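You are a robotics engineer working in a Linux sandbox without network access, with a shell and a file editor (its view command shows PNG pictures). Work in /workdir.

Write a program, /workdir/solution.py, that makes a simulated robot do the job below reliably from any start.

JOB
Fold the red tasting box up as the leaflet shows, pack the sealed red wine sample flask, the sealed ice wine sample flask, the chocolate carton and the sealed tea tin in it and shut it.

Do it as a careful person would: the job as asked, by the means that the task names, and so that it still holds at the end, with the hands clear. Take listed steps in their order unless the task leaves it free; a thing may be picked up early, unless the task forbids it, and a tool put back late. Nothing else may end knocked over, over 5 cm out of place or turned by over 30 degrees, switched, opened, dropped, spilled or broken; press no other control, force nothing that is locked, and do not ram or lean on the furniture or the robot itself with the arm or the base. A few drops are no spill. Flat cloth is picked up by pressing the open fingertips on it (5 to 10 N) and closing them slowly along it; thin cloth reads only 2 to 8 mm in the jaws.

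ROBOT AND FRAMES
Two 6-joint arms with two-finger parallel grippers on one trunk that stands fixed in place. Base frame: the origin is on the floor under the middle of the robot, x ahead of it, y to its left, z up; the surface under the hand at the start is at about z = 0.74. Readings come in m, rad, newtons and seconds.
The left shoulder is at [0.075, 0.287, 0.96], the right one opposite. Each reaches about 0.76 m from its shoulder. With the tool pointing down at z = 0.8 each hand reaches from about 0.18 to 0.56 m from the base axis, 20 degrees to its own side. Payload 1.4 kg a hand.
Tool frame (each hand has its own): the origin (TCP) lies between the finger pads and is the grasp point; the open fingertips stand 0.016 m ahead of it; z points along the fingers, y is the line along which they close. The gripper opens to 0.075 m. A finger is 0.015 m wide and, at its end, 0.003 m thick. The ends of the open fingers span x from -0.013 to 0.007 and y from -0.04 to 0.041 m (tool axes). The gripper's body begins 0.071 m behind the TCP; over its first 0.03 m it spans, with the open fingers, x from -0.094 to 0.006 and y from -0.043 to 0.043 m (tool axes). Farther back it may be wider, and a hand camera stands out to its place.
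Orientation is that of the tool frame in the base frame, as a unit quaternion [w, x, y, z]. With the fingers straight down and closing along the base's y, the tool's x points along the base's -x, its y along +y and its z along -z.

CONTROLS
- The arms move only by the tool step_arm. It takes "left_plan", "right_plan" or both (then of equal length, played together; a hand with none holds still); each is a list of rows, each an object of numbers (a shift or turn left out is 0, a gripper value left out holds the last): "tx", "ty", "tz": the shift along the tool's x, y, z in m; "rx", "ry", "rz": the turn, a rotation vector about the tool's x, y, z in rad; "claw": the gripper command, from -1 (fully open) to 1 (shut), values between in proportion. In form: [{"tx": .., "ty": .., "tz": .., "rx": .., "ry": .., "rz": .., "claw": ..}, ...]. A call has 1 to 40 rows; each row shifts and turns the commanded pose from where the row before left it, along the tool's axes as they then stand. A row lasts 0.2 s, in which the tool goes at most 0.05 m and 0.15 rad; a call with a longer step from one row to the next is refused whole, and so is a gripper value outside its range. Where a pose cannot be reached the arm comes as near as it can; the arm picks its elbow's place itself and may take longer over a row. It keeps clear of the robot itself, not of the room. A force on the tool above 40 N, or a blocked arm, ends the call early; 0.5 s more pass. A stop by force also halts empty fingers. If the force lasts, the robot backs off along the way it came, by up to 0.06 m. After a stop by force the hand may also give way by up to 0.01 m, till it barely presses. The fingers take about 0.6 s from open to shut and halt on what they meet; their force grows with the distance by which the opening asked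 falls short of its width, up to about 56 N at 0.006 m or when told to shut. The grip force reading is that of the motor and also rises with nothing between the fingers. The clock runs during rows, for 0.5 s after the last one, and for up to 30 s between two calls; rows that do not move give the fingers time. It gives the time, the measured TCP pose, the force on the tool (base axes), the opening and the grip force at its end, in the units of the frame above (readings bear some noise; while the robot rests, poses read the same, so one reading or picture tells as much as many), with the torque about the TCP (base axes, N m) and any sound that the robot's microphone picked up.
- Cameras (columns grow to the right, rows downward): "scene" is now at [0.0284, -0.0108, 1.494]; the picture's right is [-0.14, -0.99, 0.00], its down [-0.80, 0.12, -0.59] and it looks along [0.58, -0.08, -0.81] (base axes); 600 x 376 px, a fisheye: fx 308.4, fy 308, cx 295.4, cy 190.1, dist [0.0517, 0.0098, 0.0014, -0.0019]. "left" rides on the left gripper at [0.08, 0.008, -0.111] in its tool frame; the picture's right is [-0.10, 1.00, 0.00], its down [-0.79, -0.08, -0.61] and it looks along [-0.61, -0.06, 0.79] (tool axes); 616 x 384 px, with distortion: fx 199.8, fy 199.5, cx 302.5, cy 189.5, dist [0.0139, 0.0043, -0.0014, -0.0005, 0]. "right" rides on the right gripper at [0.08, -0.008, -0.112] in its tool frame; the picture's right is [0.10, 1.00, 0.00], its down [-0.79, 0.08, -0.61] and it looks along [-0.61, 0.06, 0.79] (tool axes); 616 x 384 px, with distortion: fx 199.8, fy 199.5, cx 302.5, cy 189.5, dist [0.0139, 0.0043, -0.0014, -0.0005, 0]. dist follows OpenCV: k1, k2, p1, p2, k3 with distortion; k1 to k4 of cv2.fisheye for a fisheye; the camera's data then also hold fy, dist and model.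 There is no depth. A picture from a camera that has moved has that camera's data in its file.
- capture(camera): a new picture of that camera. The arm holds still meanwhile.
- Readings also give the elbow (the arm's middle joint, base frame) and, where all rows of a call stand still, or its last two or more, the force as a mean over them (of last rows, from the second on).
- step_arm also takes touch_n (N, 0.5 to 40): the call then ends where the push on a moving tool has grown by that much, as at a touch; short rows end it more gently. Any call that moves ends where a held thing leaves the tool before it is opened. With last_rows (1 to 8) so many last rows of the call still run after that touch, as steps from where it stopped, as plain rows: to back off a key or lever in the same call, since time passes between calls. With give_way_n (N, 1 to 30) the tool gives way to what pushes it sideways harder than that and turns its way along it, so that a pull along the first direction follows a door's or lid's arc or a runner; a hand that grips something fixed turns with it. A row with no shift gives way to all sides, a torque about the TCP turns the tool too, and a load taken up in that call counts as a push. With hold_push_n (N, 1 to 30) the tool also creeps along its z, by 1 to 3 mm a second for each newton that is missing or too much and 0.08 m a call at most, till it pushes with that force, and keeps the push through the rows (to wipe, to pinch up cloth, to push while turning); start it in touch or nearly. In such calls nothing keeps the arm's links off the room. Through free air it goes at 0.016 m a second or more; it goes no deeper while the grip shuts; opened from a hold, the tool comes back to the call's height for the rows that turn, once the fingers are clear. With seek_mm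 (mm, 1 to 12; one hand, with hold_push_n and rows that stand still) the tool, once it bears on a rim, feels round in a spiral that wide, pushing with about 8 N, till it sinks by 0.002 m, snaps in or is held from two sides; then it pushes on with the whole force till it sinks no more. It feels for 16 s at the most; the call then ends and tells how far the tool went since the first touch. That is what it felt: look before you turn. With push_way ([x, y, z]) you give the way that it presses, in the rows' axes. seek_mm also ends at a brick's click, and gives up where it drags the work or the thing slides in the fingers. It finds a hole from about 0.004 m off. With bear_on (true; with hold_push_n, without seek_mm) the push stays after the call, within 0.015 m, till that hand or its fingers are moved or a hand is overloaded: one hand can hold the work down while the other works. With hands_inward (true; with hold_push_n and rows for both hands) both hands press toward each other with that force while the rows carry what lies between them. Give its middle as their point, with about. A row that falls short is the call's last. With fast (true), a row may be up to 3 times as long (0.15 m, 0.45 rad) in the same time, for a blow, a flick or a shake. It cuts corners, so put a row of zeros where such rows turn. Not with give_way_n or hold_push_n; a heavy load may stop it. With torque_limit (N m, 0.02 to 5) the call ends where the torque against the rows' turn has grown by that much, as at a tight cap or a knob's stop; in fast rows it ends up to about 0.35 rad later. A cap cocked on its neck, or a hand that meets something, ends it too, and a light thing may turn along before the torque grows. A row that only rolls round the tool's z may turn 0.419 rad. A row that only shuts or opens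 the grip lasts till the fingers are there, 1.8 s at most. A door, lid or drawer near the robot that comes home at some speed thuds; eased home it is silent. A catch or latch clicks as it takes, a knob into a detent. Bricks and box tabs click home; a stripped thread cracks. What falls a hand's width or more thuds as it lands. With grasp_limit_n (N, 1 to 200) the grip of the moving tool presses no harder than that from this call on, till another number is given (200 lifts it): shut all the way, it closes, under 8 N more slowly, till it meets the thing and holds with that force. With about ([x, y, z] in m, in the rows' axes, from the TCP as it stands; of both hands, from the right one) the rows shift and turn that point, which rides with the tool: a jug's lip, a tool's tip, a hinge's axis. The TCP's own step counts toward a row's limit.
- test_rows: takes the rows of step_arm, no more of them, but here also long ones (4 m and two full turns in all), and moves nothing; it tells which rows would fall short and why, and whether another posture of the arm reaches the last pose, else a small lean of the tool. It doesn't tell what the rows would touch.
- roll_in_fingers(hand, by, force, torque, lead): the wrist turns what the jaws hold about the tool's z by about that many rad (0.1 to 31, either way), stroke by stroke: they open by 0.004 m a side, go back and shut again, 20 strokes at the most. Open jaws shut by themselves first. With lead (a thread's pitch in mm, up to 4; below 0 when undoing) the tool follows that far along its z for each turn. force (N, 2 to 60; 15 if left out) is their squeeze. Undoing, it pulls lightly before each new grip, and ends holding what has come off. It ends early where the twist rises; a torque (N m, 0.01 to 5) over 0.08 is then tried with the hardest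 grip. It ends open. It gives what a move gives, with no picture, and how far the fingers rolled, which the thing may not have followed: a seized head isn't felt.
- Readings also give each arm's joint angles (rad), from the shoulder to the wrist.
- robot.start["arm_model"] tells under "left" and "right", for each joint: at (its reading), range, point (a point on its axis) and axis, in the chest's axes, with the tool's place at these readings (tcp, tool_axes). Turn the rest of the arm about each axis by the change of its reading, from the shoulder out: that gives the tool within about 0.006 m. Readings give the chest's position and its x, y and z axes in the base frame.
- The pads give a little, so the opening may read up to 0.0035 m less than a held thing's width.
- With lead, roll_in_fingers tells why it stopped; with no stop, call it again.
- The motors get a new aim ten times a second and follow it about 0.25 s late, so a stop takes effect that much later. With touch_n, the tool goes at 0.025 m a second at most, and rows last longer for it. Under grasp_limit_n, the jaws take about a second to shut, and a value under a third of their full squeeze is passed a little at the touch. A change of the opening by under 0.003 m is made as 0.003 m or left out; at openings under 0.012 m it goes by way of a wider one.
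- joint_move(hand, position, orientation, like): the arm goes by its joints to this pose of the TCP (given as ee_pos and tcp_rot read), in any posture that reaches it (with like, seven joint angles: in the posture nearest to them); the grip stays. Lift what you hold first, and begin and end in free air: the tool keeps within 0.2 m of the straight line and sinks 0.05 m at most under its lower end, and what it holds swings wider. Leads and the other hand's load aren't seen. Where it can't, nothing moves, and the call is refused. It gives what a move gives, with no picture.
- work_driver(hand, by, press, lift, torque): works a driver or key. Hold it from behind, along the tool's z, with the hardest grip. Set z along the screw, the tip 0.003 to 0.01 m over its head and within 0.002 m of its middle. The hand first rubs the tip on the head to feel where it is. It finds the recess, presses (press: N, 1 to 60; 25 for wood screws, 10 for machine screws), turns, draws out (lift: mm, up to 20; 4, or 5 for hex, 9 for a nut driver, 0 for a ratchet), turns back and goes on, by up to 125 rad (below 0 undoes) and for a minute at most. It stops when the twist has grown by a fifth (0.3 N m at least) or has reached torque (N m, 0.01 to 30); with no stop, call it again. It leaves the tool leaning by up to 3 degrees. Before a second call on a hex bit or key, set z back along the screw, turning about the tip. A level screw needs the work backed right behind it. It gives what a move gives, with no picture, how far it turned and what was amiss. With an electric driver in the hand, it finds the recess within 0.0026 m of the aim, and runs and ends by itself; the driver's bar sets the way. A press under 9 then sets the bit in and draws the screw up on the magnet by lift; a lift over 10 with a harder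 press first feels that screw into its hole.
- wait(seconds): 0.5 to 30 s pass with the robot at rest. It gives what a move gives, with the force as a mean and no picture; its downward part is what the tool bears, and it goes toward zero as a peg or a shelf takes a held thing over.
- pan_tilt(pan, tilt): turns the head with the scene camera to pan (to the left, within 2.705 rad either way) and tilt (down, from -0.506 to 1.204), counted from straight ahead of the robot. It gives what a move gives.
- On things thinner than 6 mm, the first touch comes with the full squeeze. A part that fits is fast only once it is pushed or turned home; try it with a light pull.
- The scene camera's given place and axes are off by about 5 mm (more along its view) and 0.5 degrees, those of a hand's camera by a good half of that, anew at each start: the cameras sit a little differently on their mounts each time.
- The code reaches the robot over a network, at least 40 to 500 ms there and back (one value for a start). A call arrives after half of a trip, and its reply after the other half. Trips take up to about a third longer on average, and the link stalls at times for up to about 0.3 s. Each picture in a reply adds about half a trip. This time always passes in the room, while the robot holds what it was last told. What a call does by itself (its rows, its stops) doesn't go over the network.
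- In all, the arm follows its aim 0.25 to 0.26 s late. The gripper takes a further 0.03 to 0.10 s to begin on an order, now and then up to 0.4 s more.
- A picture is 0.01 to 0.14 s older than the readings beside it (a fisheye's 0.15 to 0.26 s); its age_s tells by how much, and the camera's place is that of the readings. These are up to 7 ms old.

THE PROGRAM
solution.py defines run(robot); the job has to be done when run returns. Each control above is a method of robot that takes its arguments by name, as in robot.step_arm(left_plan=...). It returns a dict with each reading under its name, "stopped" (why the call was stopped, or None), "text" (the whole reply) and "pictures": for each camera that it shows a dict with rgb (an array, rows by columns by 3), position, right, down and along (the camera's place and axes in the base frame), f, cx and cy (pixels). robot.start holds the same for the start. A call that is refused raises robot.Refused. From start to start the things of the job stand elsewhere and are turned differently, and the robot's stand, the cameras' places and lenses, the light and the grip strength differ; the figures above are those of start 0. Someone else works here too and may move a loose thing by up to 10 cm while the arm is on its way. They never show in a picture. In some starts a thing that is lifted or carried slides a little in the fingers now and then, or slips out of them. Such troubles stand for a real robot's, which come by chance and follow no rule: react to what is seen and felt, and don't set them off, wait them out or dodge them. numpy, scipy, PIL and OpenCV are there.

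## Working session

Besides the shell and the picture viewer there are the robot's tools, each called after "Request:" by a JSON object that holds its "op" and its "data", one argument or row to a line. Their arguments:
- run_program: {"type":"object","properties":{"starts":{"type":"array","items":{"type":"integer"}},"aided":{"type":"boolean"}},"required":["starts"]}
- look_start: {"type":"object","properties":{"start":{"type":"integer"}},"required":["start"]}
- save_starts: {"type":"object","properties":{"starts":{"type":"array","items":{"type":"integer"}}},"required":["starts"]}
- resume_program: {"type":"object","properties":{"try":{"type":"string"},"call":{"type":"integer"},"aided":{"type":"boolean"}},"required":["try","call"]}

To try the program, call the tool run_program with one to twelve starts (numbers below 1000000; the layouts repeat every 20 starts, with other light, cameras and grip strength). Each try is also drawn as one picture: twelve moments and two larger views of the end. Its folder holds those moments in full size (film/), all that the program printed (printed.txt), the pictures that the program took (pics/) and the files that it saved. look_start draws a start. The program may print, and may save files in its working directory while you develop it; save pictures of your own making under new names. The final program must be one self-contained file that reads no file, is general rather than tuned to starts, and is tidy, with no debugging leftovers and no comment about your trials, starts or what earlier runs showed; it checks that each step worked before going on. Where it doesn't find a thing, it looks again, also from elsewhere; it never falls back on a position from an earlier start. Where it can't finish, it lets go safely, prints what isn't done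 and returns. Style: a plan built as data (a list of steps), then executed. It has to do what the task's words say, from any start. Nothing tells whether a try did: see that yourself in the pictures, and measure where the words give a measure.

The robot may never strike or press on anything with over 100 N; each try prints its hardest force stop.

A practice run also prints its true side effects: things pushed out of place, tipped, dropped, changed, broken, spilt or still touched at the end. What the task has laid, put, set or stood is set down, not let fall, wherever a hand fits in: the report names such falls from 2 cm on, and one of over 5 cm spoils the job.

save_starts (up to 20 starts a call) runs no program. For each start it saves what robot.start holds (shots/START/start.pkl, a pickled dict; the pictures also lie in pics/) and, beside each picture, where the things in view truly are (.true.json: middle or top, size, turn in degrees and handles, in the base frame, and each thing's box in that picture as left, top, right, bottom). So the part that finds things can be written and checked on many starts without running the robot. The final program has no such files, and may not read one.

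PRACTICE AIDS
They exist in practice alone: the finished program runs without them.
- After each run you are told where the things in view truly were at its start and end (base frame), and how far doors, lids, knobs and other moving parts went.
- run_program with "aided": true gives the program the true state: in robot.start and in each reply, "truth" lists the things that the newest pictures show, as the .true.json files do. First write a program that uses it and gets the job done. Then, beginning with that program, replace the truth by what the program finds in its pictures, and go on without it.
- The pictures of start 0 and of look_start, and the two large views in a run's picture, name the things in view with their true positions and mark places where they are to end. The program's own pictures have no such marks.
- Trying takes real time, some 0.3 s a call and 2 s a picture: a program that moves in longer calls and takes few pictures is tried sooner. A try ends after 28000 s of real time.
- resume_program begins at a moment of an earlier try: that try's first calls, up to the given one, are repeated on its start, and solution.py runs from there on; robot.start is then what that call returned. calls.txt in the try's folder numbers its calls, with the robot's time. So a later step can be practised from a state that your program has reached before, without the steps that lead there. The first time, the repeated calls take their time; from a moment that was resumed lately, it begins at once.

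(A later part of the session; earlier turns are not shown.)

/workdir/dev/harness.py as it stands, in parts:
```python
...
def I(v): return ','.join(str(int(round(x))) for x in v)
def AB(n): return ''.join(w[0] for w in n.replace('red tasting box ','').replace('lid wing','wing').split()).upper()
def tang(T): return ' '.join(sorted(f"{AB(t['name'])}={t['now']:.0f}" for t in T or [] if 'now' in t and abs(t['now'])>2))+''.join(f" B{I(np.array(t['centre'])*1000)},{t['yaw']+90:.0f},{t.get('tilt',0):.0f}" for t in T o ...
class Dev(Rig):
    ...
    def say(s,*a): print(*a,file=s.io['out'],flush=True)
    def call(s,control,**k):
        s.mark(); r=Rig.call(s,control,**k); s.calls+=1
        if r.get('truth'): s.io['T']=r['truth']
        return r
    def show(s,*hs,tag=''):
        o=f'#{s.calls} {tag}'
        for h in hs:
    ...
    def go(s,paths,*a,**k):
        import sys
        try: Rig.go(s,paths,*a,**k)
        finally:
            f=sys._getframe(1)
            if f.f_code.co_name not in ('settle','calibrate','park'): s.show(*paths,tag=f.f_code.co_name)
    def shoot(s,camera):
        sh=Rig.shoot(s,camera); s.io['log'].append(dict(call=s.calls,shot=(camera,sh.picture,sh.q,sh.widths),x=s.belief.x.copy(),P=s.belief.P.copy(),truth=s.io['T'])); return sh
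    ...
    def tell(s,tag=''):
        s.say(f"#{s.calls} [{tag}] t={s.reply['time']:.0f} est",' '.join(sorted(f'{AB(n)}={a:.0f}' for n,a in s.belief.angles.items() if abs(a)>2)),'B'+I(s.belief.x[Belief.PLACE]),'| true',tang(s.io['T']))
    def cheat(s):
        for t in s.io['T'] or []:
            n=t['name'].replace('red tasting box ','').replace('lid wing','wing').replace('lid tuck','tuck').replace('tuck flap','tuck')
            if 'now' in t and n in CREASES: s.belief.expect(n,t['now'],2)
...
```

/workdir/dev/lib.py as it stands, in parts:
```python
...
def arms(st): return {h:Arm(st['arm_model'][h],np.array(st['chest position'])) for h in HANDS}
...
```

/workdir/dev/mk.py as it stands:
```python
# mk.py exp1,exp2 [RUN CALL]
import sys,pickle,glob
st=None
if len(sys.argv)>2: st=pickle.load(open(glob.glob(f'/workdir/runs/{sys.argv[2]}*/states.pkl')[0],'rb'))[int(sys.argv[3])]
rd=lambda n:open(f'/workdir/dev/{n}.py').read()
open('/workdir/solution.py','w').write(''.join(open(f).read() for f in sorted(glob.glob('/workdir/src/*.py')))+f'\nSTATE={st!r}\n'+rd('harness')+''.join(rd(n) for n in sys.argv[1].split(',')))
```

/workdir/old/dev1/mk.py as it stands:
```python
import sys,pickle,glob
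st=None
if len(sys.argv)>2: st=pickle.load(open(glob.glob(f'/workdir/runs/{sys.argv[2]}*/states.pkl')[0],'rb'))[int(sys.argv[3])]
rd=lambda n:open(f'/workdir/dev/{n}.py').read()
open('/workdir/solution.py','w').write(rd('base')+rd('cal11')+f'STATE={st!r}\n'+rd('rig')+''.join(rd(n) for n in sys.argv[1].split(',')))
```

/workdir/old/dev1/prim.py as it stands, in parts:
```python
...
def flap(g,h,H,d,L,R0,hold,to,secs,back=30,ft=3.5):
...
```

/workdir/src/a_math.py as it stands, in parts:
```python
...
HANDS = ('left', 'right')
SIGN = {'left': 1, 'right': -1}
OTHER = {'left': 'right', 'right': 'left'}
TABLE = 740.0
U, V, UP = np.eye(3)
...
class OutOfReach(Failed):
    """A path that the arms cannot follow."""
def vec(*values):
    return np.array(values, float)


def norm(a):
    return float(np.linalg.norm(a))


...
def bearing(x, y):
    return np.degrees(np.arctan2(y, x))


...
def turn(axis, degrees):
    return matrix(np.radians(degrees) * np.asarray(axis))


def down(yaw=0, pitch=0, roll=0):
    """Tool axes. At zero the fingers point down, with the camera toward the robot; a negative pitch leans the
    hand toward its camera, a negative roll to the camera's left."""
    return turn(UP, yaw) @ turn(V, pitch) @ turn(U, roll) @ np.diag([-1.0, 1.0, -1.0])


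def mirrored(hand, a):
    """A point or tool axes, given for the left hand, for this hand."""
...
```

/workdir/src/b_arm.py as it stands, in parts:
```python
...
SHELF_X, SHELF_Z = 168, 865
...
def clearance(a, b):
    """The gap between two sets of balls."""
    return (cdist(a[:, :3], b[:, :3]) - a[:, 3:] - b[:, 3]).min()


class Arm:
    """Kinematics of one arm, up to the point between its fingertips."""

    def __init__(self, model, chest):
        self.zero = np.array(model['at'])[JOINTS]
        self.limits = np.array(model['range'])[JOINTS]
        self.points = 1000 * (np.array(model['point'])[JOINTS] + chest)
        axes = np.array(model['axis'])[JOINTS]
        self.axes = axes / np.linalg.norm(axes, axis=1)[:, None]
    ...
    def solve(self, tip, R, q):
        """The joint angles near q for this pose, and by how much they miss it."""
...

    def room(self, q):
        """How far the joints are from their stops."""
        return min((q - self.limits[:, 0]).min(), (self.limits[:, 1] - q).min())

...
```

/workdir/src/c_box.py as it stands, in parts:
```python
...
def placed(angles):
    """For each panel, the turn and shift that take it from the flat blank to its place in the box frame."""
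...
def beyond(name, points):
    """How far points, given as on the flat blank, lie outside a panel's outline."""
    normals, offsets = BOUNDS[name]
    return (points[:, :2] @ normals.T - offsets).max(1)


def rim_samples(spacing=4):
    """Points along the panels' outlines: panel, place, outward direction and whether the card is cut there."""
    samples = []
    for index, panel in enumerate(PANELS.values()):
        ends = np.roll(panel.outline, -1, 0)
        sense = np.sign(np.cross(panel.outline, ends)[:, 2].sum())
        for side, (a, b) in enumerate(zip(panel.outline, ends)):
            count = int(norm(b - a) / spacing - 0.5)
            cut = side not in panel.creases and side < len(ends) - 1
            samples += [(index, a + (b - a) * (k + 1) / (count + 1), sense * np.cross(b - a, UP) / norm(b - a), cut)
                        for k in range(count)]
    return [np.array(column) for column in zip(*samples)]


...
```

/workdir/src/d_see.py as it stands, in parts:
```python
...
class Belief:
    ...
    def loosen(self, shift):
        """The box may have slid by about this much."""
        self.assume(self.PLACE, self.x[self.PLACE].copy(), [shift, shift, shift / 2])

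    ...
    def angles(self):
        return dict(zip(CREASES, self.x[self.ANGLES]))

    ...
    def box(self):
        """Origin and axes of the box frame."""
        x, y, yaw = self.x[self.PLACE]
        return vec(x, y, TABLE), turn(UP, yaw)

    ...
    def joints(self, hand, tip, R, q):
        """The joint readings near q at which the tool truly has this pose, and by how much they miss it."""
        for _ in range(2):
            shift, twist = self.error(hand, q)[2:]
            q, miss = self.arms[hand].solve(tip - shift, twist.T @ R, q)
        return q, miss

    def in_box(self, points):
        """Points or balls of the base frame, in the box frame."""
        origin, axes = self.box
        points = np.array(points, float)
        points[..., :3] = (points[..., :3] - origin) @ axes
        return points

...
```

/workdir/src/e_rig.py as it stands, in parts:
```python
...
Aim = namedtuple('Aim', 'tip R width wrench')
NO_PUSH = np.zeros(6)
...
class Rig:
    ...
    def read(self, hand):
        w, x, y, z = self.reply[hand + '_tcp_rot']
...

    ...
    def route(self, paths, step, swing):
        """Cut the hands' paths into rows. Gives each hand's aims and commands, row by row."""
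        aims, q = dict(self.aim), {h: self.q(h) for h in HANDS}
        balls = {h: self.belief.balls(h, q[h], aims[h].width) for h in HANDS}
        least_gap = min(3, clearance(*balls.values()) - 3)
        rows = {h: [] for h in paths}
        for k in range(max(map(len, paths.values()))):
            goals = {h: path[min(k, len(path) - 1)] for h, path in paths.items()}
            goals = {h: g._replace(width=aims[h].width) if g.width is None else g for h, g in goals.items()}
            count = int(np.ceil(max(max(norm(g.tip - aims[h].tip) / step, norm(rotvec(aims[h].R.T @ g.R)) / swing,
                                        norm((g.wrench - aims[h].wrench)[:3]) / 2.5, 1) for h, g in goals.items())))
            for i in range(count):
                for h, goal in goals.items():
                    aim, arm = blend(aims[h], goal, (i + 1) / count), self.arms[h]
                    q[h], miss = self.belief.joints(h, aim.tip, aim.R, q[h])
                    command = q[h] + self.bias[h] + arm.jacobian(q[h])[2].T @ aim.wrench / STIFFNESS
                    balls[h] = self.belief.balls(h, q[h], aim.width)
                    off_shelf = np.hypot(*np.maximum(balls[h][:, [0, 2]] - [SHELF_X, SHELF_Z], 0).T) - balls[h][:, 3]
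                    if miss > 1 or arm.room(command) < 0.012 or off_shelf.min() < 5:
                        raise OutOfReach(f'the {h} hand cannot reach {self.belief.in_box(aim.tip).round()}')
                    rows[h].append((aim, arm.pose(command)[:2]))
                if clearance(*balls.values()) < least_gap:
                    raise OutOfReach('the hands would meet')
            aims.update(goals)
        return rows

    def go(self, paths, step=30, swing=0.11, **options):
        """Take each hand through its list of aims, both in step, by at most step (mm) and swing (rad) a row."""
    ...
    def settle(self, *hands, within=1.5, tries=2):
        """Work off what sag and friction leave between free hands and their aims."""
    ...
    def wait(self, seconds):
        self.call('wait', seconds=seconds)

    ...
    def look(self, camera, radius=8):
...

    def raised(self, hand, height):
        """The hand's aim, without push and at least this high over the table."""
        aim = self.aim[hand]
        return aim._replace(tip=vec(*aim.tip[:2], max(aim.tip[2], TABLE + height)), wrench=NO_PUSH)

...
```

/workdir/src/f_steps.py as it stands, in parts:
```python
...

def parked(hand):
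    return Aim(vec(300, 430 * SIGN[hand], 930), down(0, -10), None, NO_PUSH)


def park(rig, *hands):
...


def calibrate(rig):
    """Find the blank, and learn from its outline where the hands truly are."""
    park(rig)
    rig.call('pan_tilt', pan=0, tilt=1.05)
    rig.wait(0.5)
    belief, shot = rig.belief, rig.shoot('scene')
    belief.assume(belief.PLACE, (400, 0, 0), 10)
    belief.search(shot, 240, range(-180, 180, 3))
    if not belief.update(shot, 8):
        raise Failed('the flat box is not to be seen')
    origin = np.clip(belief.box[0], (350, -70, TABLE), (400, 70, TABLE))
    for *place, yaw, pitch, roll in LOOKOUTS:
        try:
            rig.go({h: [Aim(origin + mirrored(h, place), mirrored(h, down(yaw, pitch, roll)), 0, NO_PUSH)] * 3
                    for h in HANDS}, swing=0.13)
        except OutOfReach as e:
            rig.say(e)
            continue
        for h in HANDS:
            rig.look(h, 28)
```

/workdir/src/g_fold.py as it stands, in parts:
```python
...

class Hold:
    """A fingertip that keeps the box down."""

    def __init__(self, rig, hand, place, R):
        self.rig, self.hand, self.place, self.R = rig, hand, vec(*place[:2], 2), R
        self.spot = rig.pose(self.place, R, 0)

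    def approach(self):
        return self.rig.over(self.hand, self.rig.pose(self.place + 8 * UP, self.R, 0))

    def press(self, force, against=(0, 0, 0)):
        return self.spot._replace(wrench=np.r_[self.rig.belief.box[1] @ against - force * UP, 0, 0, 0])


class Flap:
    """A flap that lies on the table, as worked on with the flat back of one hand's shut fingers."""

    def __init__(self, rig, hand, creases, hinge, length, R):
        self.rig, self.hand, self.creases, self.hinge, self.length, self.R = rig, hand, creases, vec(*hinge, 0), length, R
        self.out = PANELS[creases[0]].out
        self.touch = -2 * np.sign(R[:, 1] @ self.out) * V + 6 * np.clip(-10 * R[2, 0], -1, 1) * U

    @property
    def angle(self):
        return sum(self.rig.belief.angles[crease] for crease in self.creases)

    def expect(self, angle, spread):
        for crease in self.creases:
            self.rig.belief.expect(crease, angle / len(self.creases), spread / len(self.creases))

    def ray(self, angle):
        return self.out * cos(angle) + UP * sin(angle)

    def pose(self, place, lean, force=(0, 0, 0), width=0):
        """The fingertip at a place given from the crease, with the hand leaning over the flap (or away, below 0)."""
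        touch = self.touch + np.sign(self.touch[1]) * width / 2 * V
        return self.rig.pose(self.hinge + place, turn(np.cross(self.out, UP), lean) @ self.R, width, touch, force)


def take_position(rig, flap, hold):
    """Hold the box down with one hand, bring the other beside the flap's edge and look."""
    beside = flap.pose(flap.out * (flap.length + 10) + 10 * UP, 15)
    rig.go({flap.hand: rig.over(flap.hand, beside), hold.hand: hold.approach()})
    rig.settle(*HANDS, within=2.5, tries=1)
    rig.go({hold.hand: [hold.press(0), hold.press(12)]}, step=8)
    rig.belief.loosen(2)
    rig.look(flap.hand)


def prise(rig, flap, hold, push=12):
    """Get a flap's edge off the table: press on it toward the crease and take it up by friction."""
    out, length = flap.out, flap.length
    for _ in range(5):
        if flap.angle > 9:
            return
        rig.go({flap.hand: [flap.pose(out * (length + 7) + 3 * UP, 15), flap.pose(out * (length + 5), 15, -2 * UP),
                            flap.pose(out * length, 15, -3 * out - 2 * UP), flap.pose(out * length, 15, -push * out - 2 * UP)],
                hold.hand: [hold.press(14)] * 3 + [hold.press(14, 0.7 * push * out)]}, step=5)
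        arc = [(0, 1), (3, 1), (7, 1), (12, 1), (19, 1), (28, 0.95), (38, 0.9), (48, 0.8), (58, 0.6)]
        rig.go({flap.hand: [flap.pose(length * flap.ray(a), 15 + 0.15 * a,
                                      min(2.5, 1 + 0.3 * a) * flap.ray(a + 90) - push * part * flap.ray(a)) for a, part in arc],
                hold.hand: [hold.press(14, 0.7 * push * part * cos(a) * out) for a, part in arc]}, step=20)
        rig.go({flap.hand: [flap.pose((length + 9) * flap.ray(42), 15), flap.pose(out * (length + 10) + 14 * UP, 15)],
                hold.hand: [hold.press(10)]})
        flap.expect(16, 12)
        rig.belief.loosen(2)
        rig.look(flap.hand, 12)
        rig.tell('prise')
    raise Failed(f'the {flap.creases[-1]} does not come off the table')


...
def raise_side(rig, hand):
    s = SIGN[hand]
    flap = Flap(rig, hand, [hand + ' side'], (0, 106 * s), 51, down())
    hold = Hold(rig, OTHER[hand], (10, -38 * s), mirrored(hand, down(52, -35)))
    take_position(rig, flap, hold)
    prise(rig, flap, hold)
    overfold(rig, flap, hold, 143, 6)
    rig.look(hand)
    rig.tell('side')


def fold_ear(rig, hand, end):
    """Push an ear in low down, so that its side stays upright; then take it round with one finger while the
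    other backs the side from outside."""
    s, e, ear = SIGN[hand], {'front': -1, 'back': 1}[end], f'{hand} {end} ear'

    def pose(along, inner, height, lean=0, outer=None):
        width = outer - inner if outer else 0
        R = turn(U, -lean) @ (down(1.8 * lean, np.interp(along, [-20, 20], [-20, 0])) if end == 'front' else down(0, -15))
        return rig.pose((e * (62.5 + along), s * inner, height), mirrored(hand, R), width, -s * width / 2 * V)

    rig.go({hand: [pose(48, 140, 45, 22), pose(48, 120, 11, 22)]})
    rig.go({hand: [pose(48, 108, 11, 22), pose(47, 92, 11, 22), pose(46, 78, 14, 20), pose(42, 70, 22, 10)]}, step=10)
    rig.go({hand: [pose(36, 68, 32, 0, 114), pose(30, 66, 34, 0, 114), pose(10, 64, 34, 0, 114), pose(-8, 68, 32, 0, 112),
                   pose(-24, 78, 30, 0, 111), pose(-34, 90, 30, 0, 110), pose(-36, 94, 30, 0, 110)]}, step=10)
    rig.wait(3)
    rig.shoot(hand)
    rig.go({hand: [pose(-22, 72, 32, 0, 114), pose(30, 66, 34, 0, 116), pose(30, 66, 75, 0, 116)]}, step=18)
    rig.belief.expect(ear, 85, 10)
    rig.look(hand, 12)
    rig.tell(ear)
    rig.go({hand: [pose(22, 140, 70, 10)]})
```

View /workdir/view/a.jpg

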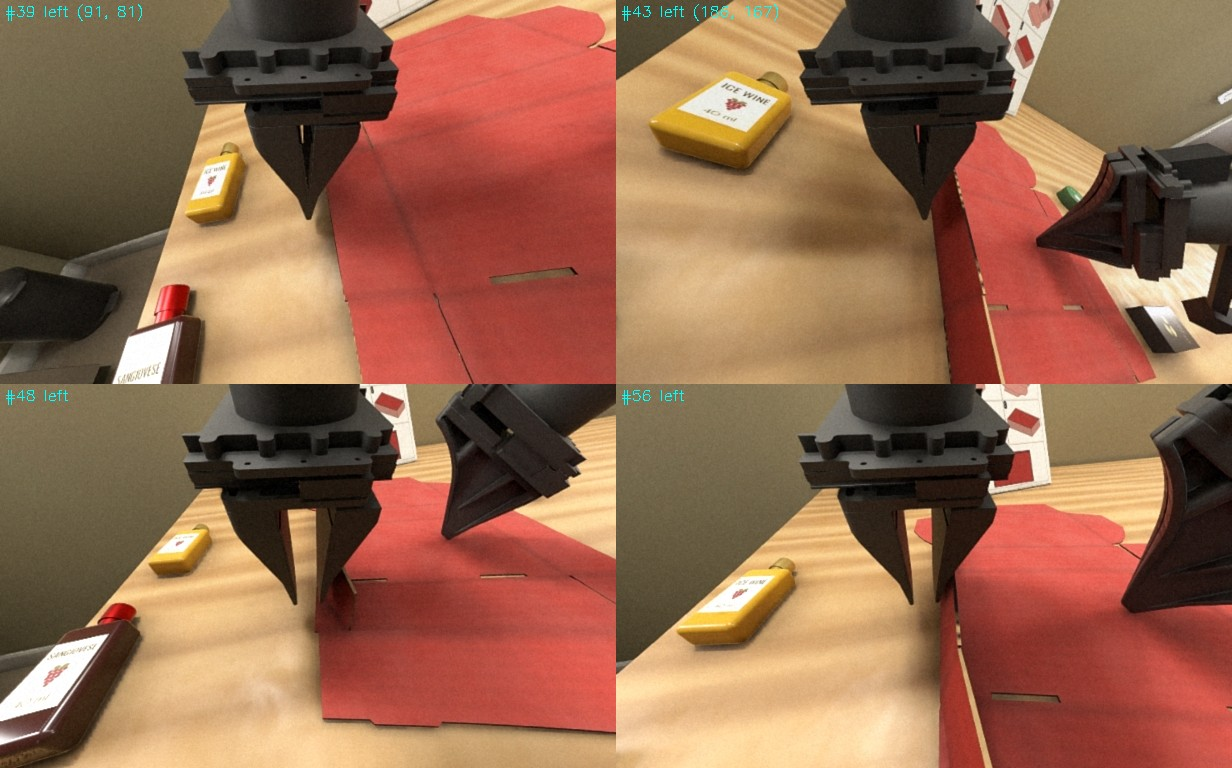

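```bash
cd /workdir
python3 - <<'EOF'
s=open('src/b_arm.py').read()
s=s.replace('''    def room(self, q):''','''    def posture(self, tip, R):
        """The joint angles for a pose with the elbow up and the wrist not flipped."""
        q = vec(0.6, 0.6, 1.7, 0.7, 1.57, 0)
        q[5] = np.radians(bearing(*(self.pose(q)[1].T @ R[:, 0])[:2])) * np.sign(self.axes[5] @ self.tool[:, 2])
        q = self.solve(tip, R, q)[0]
        q[5] = (q[5] + np.pi) % (2 * np.pi) - np.pi
        return q

    def room(self, q):''')
s=s.replace('''class Arm:''','''def shelf_clearance(balls):
    return (np.hypot(*np.maximum(balls[:, [0, 2]] - [SHELF_X, SHELF_Z], 0).T) - balls[:, 3]).min()


class Arm:''')
open('src/b_arm.py','w').write(s)
s=open('src/c_box.py').read()
s=s.replace('''def rim_samples(''','''def card_clearance(angles, balls):
    """The gap between the card and some balls."""
    gaps = []
    for name, (R, shift) in placed(angles).items():
        flat = (balls[:, :3] - shift) @ R
        gaps.append(np.hypot(np.maximum(beyond(name, flat), 0), flat[:, 2]) - balls[:, 3])
    return np.min(gaps)


def rim_samples(''')
open('src/c_box.py','w').write(s)
s=open('src/e_rig.py').read()
s=s.replace("""                    off_shelf = np.hypot(*np.maximum(balls[h][:, [0, 2]] - [SHELF_X, SHELF_Z], 0).T) - balls[h][:, 3]
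""","").replace("off_shelf.min() < 5","shelf_clearance(balls[h]) < 3")
s=s[:s.index("    def raised(")]+'''    def posture(self, hand, aim):
        """The joint readings for an aim, the arm's balls there, and how freely it gets there (below 0: not at all)."""
        q, miss = self.belief.joints(hand, aim.tip, aim.R, self.arms[hand].posture(aim.tip, aim.R))
        balls = self.belief.balls(hand, q, aim.width or 0)
        return q, balls, -miss if miss > 1 else min(300 * (self.arms[hand].room(q) - 0.05), 2 * shelf_clearance(balls) - 8)

    def lifted(self, hand, aim, height):
        """An aim without its push and at least this high over the table, leaning if only that gets it there."""
        aim = aim._replace(tip=vec(*aim.tip[:2], max(aim.tip[2], TABLE + height)), wrench=NO_PUSH)
        axis = np.cross(aim.tip - self.arms[hand].points[0], UP)
        leaning = (aim._replace(R=turn(axis / norm(axis), lean) @ aim.R) for lean in range(0, 31, 5))
        return next((a for a in leaning if self.posture(hand, a)[2] > 0), aim)

    def over(self, hand, goal, height, start=None):
        """A path up to this height, across as the joints take it, and down to the goal."""
        ends = [self.lifted(hand, aim, height) for aim in (start or self.aim[hand], goal)]
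        a, b = (self.posture(hand, aim)[0] for aim in ends)
        between = [Aim(*self.belief.tool(hand, a + (b - a) * part), goal.width, NO_PUSH) for part in (1 / 3, 2 / 3)]
        return [ends[0], *(self.lifted(hand, aim, height - 10) for aim in between), ends[1], goal]

    def travel(self, goals, height=85):
        """Take the hands over the work to their goals: together, one after the other, or by way of their rests."""
        paths = {h: self.over(h, goal, height) for h, goal in goals.items()}
        choices = [paths] + [{h: path if h == first else path[:1] * 3 + path for h, path in paths.items()} for first in goals]
        away = {h: self.over(h, rest(h), height) for h in goals}
        back = {h: self.over(h, goal, height, rest(h))[1:] for h, goal in goals.items()}
        for last in goals:
            choices.append({h: away[h] + away[h][-1:] * 3 + back[h] if h == last else path[:1] * 4 + path
                            for h, path in paths.items()})
        for choice in choices:
            try:
                return self.go(choice, step=40, swing=0.135)
            except OutOfReach as error:
                reason = error
        raise reason


def rest(hand):
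    """Where a hand waits, out of the other one's way and out of the head camera's view of the box."""
    return Aim(vec(300, 430 * SIGN[hand], 930), down(-30 * SIGN[hand], -10), None, NO_PUSH)


'''
open('src/e_rig.py','w').write(s)
s=open('src/f_steps.py').read()
a=s.index("def parked"); b=s.index("def calibrate")
s=s[:a]+'''def park(rig, *hands, height=130):
    rig.travel({h: rest(h) for h in hands or HANDS}, height)


'''+s[b:]
open('src/f_steps.py','w').write(s)
s=open('src/g_fold.py').read()
a=s.index("class Hold"); b=s.index("class Flap")
s=s[:a]+'''class Hold:
    """A fingertip that keeps the box down, at that one of some places and in that posture in which it has
    most room beside the other hand's work."""

    def __init__(self, rig, hand, places, work):
        self.rig, self.hand = rig, hand
        busy = np.vstack([rig.posture(OTHER[hand], aim)[1] for aim in work])

        def room(choice):
            _, balls, free = rig.posture(hand, rig.pose(*choice, 0))
            upper = rig.belief.in_box(balls[balls[:, 2] > TABLE + 25])
            return min(free, clearance(balls, busy), 3 * card_clearance(rig.belief.angles, upper) - 10)

        choices = [(vec(*place, 2), mirrored(hand, turn(U, roll) @ down(yaw, pitch)))
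                   for place in places for yaw in (20, -15, -50, -90, -125) for pitch in (0, -20, -35) for roll in (0, -25)]
        self.place, self.R = max(choices, key=room)
        rig.say('hold', self.place, self.R[:, 0], self.R[:, 2], round(room((self.place, self.R))))
        self.spot = rig.pose(self.place, self.R, 0)
        self.above = rig.pose(self.place + 10 * UP, self.R, 0)

    def take(self, force):
        self.spot = self.rig.pose(self.place, self.R, 0)
        self.rig.go({self.hand: [self.press(0), self.press(force)]}, step=8)

    def press(self, force, against=(0, 0, 0)):
        return self.spot._replace(wrench=np.r_[self.rig.belief.box[1] @ against - force * UP, 0, 0, 0])


'''+s[b:]
s=s.replace("""    rig.go({flap.hand: rig.over(flap.hand, beside), hold.hand: hold.approach()})
""","""    rig.travel({flap.hand: beside, hold.hand: hold.above})
""").replace("""    rig.go({hold.hand: [hold.press(0), hold.press(12)]}, step=8)
""","""    hold.take(12)
""").replace("""    hold = Hold(rig, OTHER[hand], (10, -38 * s), mirrored(hand, down(52, -35)))
""","""    hold = Hold(rig, OTHER[hand], [(10, -38 * s), (10, -20 * s)], [flap.pose(35 * flap.ray(70), 25), flap.pose(38 * flap.ray(145), -30)])
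""").replace("""        rig.look(flap.hand, 12)
""","""        rig.look(flap.hand, 12)
        rig.look(hold.hand, 8)
""")
s=s[:s.index("def fold_ear")]+'''def fold_ear(rig, side, end):
    """Pinch an ear and turn it in with the wrist. Its side is kept short of upright, or the ear would jam."""
    hand = side if end == 'back' else OTHER[side]
    s, e, ear = SIGN[side], {'front': -1, 'back': 1}[end], f'{side} {end} ear'

    def grip(angle, width, lift=0):
        R, shift = placed({side + ' side': min(rig.belief.angles[side + ' side'], 84), ear: angle})[ear]
        tool = R @ turn(U, -90 * s) @ down(0, -8 if end == 'back' else 0)
        return rig.pose(R @ vec(e * 104, s * (132 + lift), 0) + shift, tool, width)

    start = rig.belief.angles[ear]
    most = max(a for a in range(100, 151, 2) if rig.posture(hand, grip(a, 0))[2] > 0)
    places = [(190, 70 * s), (190, 0)] if end == 'front' else [(-100, -50 * s), (-20, -50 * s), (190, -70 * s)]
    hold = Hold(rig, OTHER[hand], places, [grip(a, 0) for a in np.linspace(0, most, 5)])
    rig.travel({hand: grip(start, 24, 32), hold.hand: hold.above})
    hold.take(6)
    rig.belief.loosen(3)
    rig.look(hand)
    rig.go({hand: [grip(start, 24, 20), grip(start, 24)]}, step=15)
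    rig.settle(hand, within=2.5, tries=1)
    rig.go({hand: [grip(start, 0)] * 3 + [grip(a, 0) for a in np.linspace(start, most, 22)]}, swing=0.135)
    rig.wait(5)
    rig.go({hand: [grip(a, 0) for a in np.linspace(most, 0.58 * most, 10)] + [grip(0.58 * most, 20)] * 3 + [grip(0.58 * most, 20, 36)]}, swing=0.135)
    rig.belief.expect(ear, 0.58 * most, 8)
    rig.belief.loosen(3)
    rig.look(hand, 12)
    rig.tell(ear)


'''
open('src/g_fold.py','w').write(s)
EOF
sed -i "s/('settle','calibrate','park')/('settle','calibrate','travel','take')/" dev/harness.py
cat > dev/e5.py <<'EOF'
def main(g):
    raise_side(g,'right')
    for a in (('right','back'),('left','front'),('left','back'),('right','front')): fold_ear(g,*a)
    g.look('scene')
EOF
python3 dev/mk.py e5 014 43; python3 dev/dry.py 8
```

```text
8 hold [10. 38.  2.] [-0.77 -0.5  -0.4 ] [ 0.54 -0.17 -0.83] 34
hold [-100.   50.    2.] [ 0.57  0.74 -0.35] [ 0.   -0.42 -0.91] 53
#63 File "solution.py", line 969, in run / File "solution.py", line 974, in main / File "solution.py", line 900, in fold_ear ValueError: max() iterable argument is empty
 sim s 49
```

```bash
cd /workdir; python3 - <<'EOF'
s=open('src/g_fold.py').read()
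s=s[:s.index("def fold_ear")]+'''def fold_ear(rig, hand, end):
    """Pinch an ear and turn it in as far as the wrist goes. Its side is kept short of upright, or the ear would jam."""
    s, e, side, ear = SIGN[hand], {'front': -1, 'back': 1}[end], hand + ' side', f'{hand} {end} ear'
    start = rig.belief.angles[ear]

    def grip(way, angle, width=0, lift=0):
        R, shift = placed({side: min(rig.belief.angles[side], 84), ear: angle})[ear]
        return rig.pose(R @ vec(e * 104, s * (132 + lift), 0) + shift, R @ turn(U, -90 * s) @ down(*way), width)

    def farthest(way):
        angle = start
        while angle < 150 and rig.posture(hand, grip(way, angle))[2] > 0:
            angle += 3
        return angle - 3

    way = max(((yaw, pitch) for pitch in (0, -8, 8, -16) for yaw in (0, 180)), key=farthest)
    most = farthest(way)
    rig.say(ear, way, most)
    stroke = [grip(way, a) for a in np.linspace(start, most, int((most - start) / 7) + 2)]
    hold = Hold(rig, OTHER[hand], [(190, -50 * s)], stroke[::4])
    rig.travel({hand: grip(way, start, 24, 32), hold.hand: hold.above})
    hold.take(6)
    rig.belief.loosen(3)
    rig.look(hand)
    rig.go({hand: [grip(way, start, 24, 20), grip(way, start, 24)]}, step=15)
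    rig.settle(hand, within=2.5, tries=1)
    rig.go({hand: [grip(way, a) for a in [start] * 2 + [*np.arange(start, most, 7), most]]}, swing=0.135)
    if most > 120:
        rig.wait(5)
    back = 0.6 * most - (0 if most > 120 else 8)
    rig.go({hand: [grip(way, a) for a in np.arange(most, back, -7)] + [grip(way, back, 20)] * 3 + [grip(way, back, 20, 36)]}, swing=0.135)
    rig.belief.expect(ear, back, 8)
    rig.belief.loosen(3)
    rig.look(hand, 12)
    rig.tell(ear)


'''
open('src/g_fold.py','w').write(s)
EOF
cat > dev/e5.py <<'EOF'
def main(g):
    raise_side(g,'right')
    for h in HANDS[::-1]:
        for a in ('front','front','back'): fold_ear(g,h,a)
    g.look('scene')
EOF
python3 dev/mk.py e5 014 43; python3 dev/dry.py 8
```

```text
8 hold [10. 38.  2.] [-0.77 -0.5  -0.4 ] [ 0.54 -0.17 -0.83] 34
right front ear (0, 8) 75.13459666538924
hold [190.  50.   2.] [-0.77 -0.28 -0.57] [ 0.54  0.2  -0.82] 55
right front ear (180, 0) 148.08075799923353
hold [190.  50.   2.] [-0.53  0.63 -0.57] [ 0.37 -0.44 -0.82] 55
right back ear (0, 0) 147.14441804897336
hold [190.  50.   2.] [-0.6   0.51 -0.61] [ 0.22 -0.63 -0.74] 48
left front ear (0, 8) 96.1389251380465
hold [190. -50.   2.] [-0.77  0.28 -0.57] [ 0.54 -0.2  -0.82] 55
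left front ear (180, 0) 148.68335508282792
hold [190. -50.   2.] [-0.53 -0.63 -0.57] [ 0.37  0.44 -0.82] 55
left back ear (0, -8) 132.2505740973341
hold [190. -50.   2.] [-0.6  -0.51 -0.61] [ 0.22  0.63 -0.74] 48
 sim s 139
```

Request:
{"op": "resume_program", "data": {
  "try": "014_start8",
  "call": 43,
  "aided": true
}}

```text
start 8: the program ran to its end; ended at 221 s after 67 calls; force stops 0; side effects: tasting box lid is still touched; picture: runs/015_start8/film.png
truly, at the start (base frame, m): red tasting box middle [0.406, 0.012, 0.741], turned -95.0 degrees; sealed red wine sample flask middle [0.348, 0.291, 0.75], turned -89.0 degrees; red tasting box inside top [0.408, 0.012, 0.742], turned -95.0 degrees; sealed ice wine sample flask middle [0.5, 0.269, 0.75], turned -99.0 degrees; chocolate carton middle [0.305, -0.2, 0.75], turned 175.0 degrees; sealed tea tin middle [0.508, -0.208, 0.751], turned 47.0 degrees; red tasting box left front ear middle [0.327, 0.152, 0.741], turned to -0.0 degrees (shut 90.0, open 0.0); red tasting box right front ear middle [0.303, -0.11, 0.741], turned to -0.0 degrees (shut 90.0, open 0.0); red tasting box wall top middle [0.288, 0.023, 0.741], turned to -0.0 degrees (shut 90.0, open 0.0); red tasting box front wall middle [0.316, 0.021, 0.741], turned to -0.0 degrees (shut 90.0, open 0.0); red tasting box left side middle [0.419, 0.144, 0.741], turned to 0.0 degrees (shut 90.0, open 0.0); red tasting box inner wall middle [0.26, 0.026, 0.741], turned to -0.0 degrees (shut 90.0, open 0.0); red tasting box right side middle [0.394, -0.119, 0.741], turned to 0.0 degrees (shut 90.0, open 0.0); red tasting box left back ear middle [0.508, 0.135, 0.741], turned to 0.0 degrees (shut 90.0, open 0.0);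 red tasting box back wall middle [0.497, 0.004, 0.741], turned to -0.0 degrees (shut 90.0, open 0.0); red tasting box right back ear middle [0.484, -0.127, 0.741], turned to 0.0 degrees (shut 90.0, open 0.0)
truly, at the end (base frame, m): red tasting box middle [0.395, 0.011, 0.741], turned -95.0 degrees; sealed red wine sample flask middle [0.348, 0.291, 0.75], turned -89.0 degrees; red tasting box inside top [0.396, 0.011, 0.742], turned -95.0 degrees; sealed ice wine sample flask middle [0.5, 0.269, 0.75], turned -99.0 degrees; chocolate carton middle [0.305, -0.2, 0.75], turned 175.0 degrees; sealed tea tin middle [0.508, -0.208, 0.751], turned 47.0 degrees; red tasting box left back ear middle [0.469, 0.087, 0.771], turned to 80.0 degrees (shut 90.0, open 0.0); red tasting box lid middle [0.572, -0.004, 0.741], turned to 0.9 degrees (shut 90.0, open 0.0); red tasting box right lid wing middle [0.565, -0.126, 0.741], turned to 0.0 degrees (shut 90.0, open 0.0); red tasting box left side middle [0.404, 0.12, 0.767], turned to 82.3 degrees (shut 90.0, open 0.0); red tasting box lid flap middle [0.655, -0.012, 0.741], turned to 0.0 degrees (shut 90.0, open 0.0); red tasting box back wall middle [0.485, 0.003, 0.741], turned to -1.3 degrees (shut 90.0, open 0.0); red tasting box right back ear middle [0.452, -0.076, 0.771], turned to 85.7 degrees (shut 90.0, open 0.0); red tasting box left front ear middle [0.338, 0.097, 0.77], turned to 86.7 degrees (shut 90.0, open 0.0); red tasting box left lid wing middle [0.586, 0.117, 0.741], turned to 0.0 degrees (shut 90.0, open 0.0); red tasting box front wall middle [0.305, 0.019, 0.741], turned to 0.5 degrees (shut 90.0, open 0.0)
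truly, parts that move: red tasting box left front ear turns from 90 (shut) to 0 (open) degrees: -0 at the start, -4.3 to 148.2 on the way, 86.7 at the end; red tasting box right front ear turns from 90 (shut) to 0 (open) degrees: -0 at the start, -4.7 to 147.5 on the way, 86.1 at the end; red tasting box wall top turns from 90 (shut) to 0 (open) degrees: -0 at the start, -0 to -0 on the way, -0 at the end; red tasting box front wall turns from 90 (shut) to 0 (open) degrees: -0 at the start, -0 to 0.6 on the way, 0.5 at the end; red tasting box left side turns from 90 (shut) to 0 (open) degrees: 0 at the start, 0 to 139.7 on the way, 82.3 at the end; red tasting box inner wall turns from 90 (shut) to 0 (open) degrees: -0 at the start, -0 to -0 on the way, -0 at the end; red tasting box right side turns from 90 (shut) to 0 (open) degrees: 0 at the start, 0 to 140 on the way, 82.6 at the end; red tasting box left back ear turns from 90 (shut) to 0 (open) degrees: 0 at the start, -4.3 to 137.4 on the way, 80 at the end
```

```bash
cd /workdir; d=$(ls -d runs/*/ | tail -1); echo $d; cut -c1-200 $d/out.txt | grep -v '^hold\|prise r\|overfold'
```

```text
runs/015_start8/
#51 [prise] t=72 est LS=83 RS=7 B402,9,-5 | true LS=82 RS=6 B405,10,741,-5,0
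#56 [prise] t=80 est LS=83 RS=30 B402,9,-6 | true LS=82 RS=30 B405,10,741,-5,0
#60 [side] t=93 est LS=83 RS=83 B402,10,-6 | true LS=82 RS=82 B405,10,741,-5,0
right front ear (0, 8) 75.1752193342744
#64 fold_ear r -105,-109,27 e -1,0,1 F 0,0,1 w24 | RS=82 B402,11,741,-5,0
#65 fold_ear r -72,-67,32 e 1,2,0 F -1,0,2 w1 | RFE=75 RS=83 B402,11,741,-5,0
#66 fold_ear r -99,-88,61 e -4,1,-4 F -2,0,-1 w20 | RFE=36 RS=82 B402,11,741,-5,0
#67 [right front ear] t=107 est LS=82 RFE=37 RS=83 B401,12,-5 | true RFE=36 RS=82 B402,11,741,-5,0
right front ear (180, 0) 148.10513160056465
#71 fold_ear r -95,-85,33 e 0,0,3 F -2,-1,0 w23 | RFE=36 RS=82 B401,12,741,-5,0
#73 fold_ear r -27,-87,30 e 0,1,0 F -1,0,0 w1 | RFE=148 RS=83 B401,12,742,-5,0
#75 fold_ear r -66,-73,61 e -3,-1,-6 F 1,0,-2 w20 | RFE=86 RS=82 B401,12,741,-5,0
#76 [right front ear] t=133 est LS=82 RFE=89 RS=83 B400,12,-5 | true RFE=86 RS=82 B401,12,741,-5,0
right back ear (0, 0) 147.00361528669987
#80 fold_ear r 103,-110,25 e -1,-1,-1 F 0,0,0 w23 | LS=82 RFE=86 RS=82 B399,12,741,-5,0
#81 fold_ear r 29,-87,28 e 2,0,-1 F 4,2,0 w1 | RBE=147 RFE=86 RS=84 B399,11,741,-5,0
#83 fold_ear r 61,-72,58 e -3,0,-9 F 0,0,0 w20 | RBE=86 RFE=86 RS=83 B399,11,741,-5,0
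#84 [right back ear] t=156 est LS=82 RBE=88 RFE=86 RS=83 B399,12,-5 | true RBE=86 RFE=86 RS=83 B399,11,741,-5,0
left front ear (0, 8) 96.14853880645632
#88 fold_ear l -101,112,26 e 3,2,-1 F 0,0,1 w24 | LS=82 RBE=86 B398,11,741,-5,0
#90 fold_ear l -56,65,32 e 2,-4,-1 F 3,-2,-1 w1 | LFE=96 LS=82 RBE=86 B398,11,741,-5,0
#91 fold_ear l -93,81,61 e -3,-2,-5 F 0,0,-2 w20 | LFE=48 LS=82 RBE=86 B398,11,741,-5,0
#92 [left front ear] t=173 est LFE=50 LS=82 RBE=86 RFE=86 RS=83 B395,11,-5 | true LFE=48 LS=82 RBE=86 B398,11,741,-5,0
left front ear (180, 0) 148.68912328387378
#96 fold_ear l -90,78,31 e -1,0,0 F 1,0,2 w23 | LFE=48 LS=82 RBE=86 B396,11,741,-5,0
#97 fold_ear l -27,88,29 e 0,0,0 F -1,1,0 w1 | LFE=148 LS=83 RBE=86 B396,11,741,-5,0
#99 fold_ear l -66,73,62 e -3,0,-6 F 0,-1,-1 w20 | LFE=87 LS=82 RBE=86 B396,11,741,-5,0
#100 [left front ear] t=198 est LFE=89 LS=83 RBE=86 RFE=86 RS=83 B394,12,-5 | true LFE=87 LS=82 RBE=86 B396,11,741,-5,0
left back ear (0, 0) 137.98482445606206
#104 fold_ear l 105,107,25 e 1,-2,-1 F -4,2,0 w23 | LFE=87 LS=82 RBE=86 RS=83 B395,11,741,-5,0
#106 fold_ear l 31,83,28 e -1,2,-2 F 1,-1,1 w1 | LBE=137 LFE=87 LS=83 RBE=86 B395,11,741,-5,0
#108 fold_ear l 63,74,60 e -4,1,-8 F 1,0,0 w20 | LBE=80 LFE=87 LS=82 RBE=86 B395,11,741,-5,0
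#109 [left back ear] t=221 est LBE=83 LFE=87 LS=83 RBE=86 RFE=86 RS=83 B395,11,-5 | true LBE=80 LFE=87 LS=82 RBE=86 RS=83 B395,11,741,-5,0
```

```bash
cd /workdir
sed -i "s/.replace('lid tuck','tuck').replace('tuck flap','tuck')/.replace('lid flap','tuck')/; s/.replace('lid wing','wing').split())/.replace('lid wing','wing').replace('lid flap','tuck').split())/" dev/harness.py
python3 - <<'EOF'
s=open('dev/harness.py').read()
s=s.replace("""        if r.get('truth'): s.io['T']=r['truth']
""","""        if r.get('truth'): s.io['T']=r['truth']
        extra=[(k,r[k]) for k in r if not any(x in k for x in ('allow','_ee_pos','_tcp_rot','contact_force','wrist_torque','gripper_width','finger_force','joint angles','_elbow','chest','head pan','mean force','stops so far')) and k not in ('stopped','text','time','truth','pictures')]
        if extra: s.say(f'#{s.calls} !!',str(extra)[:200])
""")
open('dev/harness.py','w').write(s)
s=open('src/g_fold.py').read()
s=s.replace('''        """The fingertip at a place given from the crease, with the hand leaning over the flap (or away, below 0)."""
        touch = self.touch + np.sign(self.touch[1]) * width / 2 * V
        return self.rig.pose(self.hinge + place, turn(np.cross(self.out, UP), lean) @ self.R, width, touch, force)
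''','''        """The leading fingertip at a place given from the crease. The hand leans over the flap (below 0: away from
        it) by as nearly this angle as the arm can."""
        touch = self.touch + np.sign(self.touch[1]) * width / 2 * V
        for change in sorted(range(-12, 60, 3), key=abs):
            R = turn(np.cross(self.out, UP), lean + change) @ self.R
            aim = self.rig.pose(self.hinge + place, R, width, touch, force)
            if self.rig.posture(self.hand, aim)[2] > 0:
                return aim
        raise OutOfReach(f'the {self.hand} hand cannot reach the {self.creases[-1]}')
''')
s+='''def roll_front(rig, hand):
    """Push the front wall up by the inner wall, roll that over the ears with one finger while the other backs
    the front wall, and pinch the two together till the tabs are home."""
    s = SIGN[hand]
    flap = Flap(rig, hand, ['wall top', 'inner wall'], (-119, 20 * s), 52.5, mirrored(hand, down(-90, -12)))
    if flap.angle < 9:
        hold = Hold(rig, OTHER[hand], [(100, 15 * s), (150, 15 * s)], [flap.pose(45 * flap.ray(60), 30)])
        take_position(rig, flap, hold)
        prise(rig, flap, hold)

    def at(wall, roll, lean, width, push):
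        R, shift = placed({'front wall': wall, 'wall top': roll / 2, 'inner wall': roll / 2})['inner wall']
        edge = R @ vec(-171.5, 0, -1.5) + shift - vec(-119, 0, 0)
        place = edge - min(22, 1.05 * (edge[2] - 1)) * flap.ray(max(wall + roll, 85 + lean)) if wall < 45 else edge - 22 * flap.ray(wall + roll)
        return flap.pose(place, lean, push * U, width)

    wall, roll = rig.belief.angles['front wall'], flap.angle
    stages = [(wall, roll, -10, 0, 0), (wall + 10, roll + 12, -10, 0, 2), (25, 48, -15, 0, 2), (45, 58, -25, 20, 2), (62, 65, -30, 45, 2),
              (77, 70, -32, 55, 2), (90, 80, -28, 42, 2), (91, 100, -15, 36, 2), (91, 125, -5, 30, 2), (91, 150, 0, 20, 2),
              (91, 170, 0, 10, 1), (90, 178, 0, 0, 0)]
    path = [at(*stage) for stage in stages]
    first = path[0]._replace(tip=path[0].tip + rig.belief.box[1] @ flap.out * 6)
    hold = Hold(rig, OTHER[hand], [(20, -20 * s), (20, -45 * s)], path)
    rig.go({hand: [first]})
    rig.travel({hold.hand: hold.above})
    hold.take(14)
    for k in (4, 7, 9, 11, 12):
        rig.go({hand: path[{4: 0, 7: 4, 9: 7, 11: 9, 12: 11}[k]:k]}, step=12)
        rig.shoot(hand)
    rig.wait(2)
    rig.go({hand: [rig.pose((-63, 20 * s, z), flap.R, 26) for z in (24, 24, 24, 75)]})
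    rig.shoot(hand)


'''
open('src/g_fold.py','w').write(s)
EOF
cat > dev/e5.py <<'EOF'
def main(g):
    roll_front(g,'left')
    g.shoot('right');g.shoot('scene')
EOF
python3 dev/mk.py e5 015 109; python3 dev/dry.py 8; tail -3 runs/015_start8/calls.txt
```

```text
8 hold [150.  15.   2.] [-0.   -0.82 -0.57] [ 0.    0.57 -0.82] 57
hold [ 20. -20.   2.] [-0.6  -0.51 -0.61] [ 0.22  0.63 -0.74] 2
#117 File "solution.py", line 1019, in run / File "solution.py", line 1023, in main / File "solution.py", line 955, in roll_front / File "/workdir/dev/dry.py", line 24, in go / File "solution.py", line 999, in go / File "solution.py", line 648, in go / File "solution.py", line 639, in route OutOfReach: the left hand cannot reach [-175.   14.    2.]
 sim s 13
108 221.0 s step_arm
109 221.0 s capture
110 221.3 s capture
```

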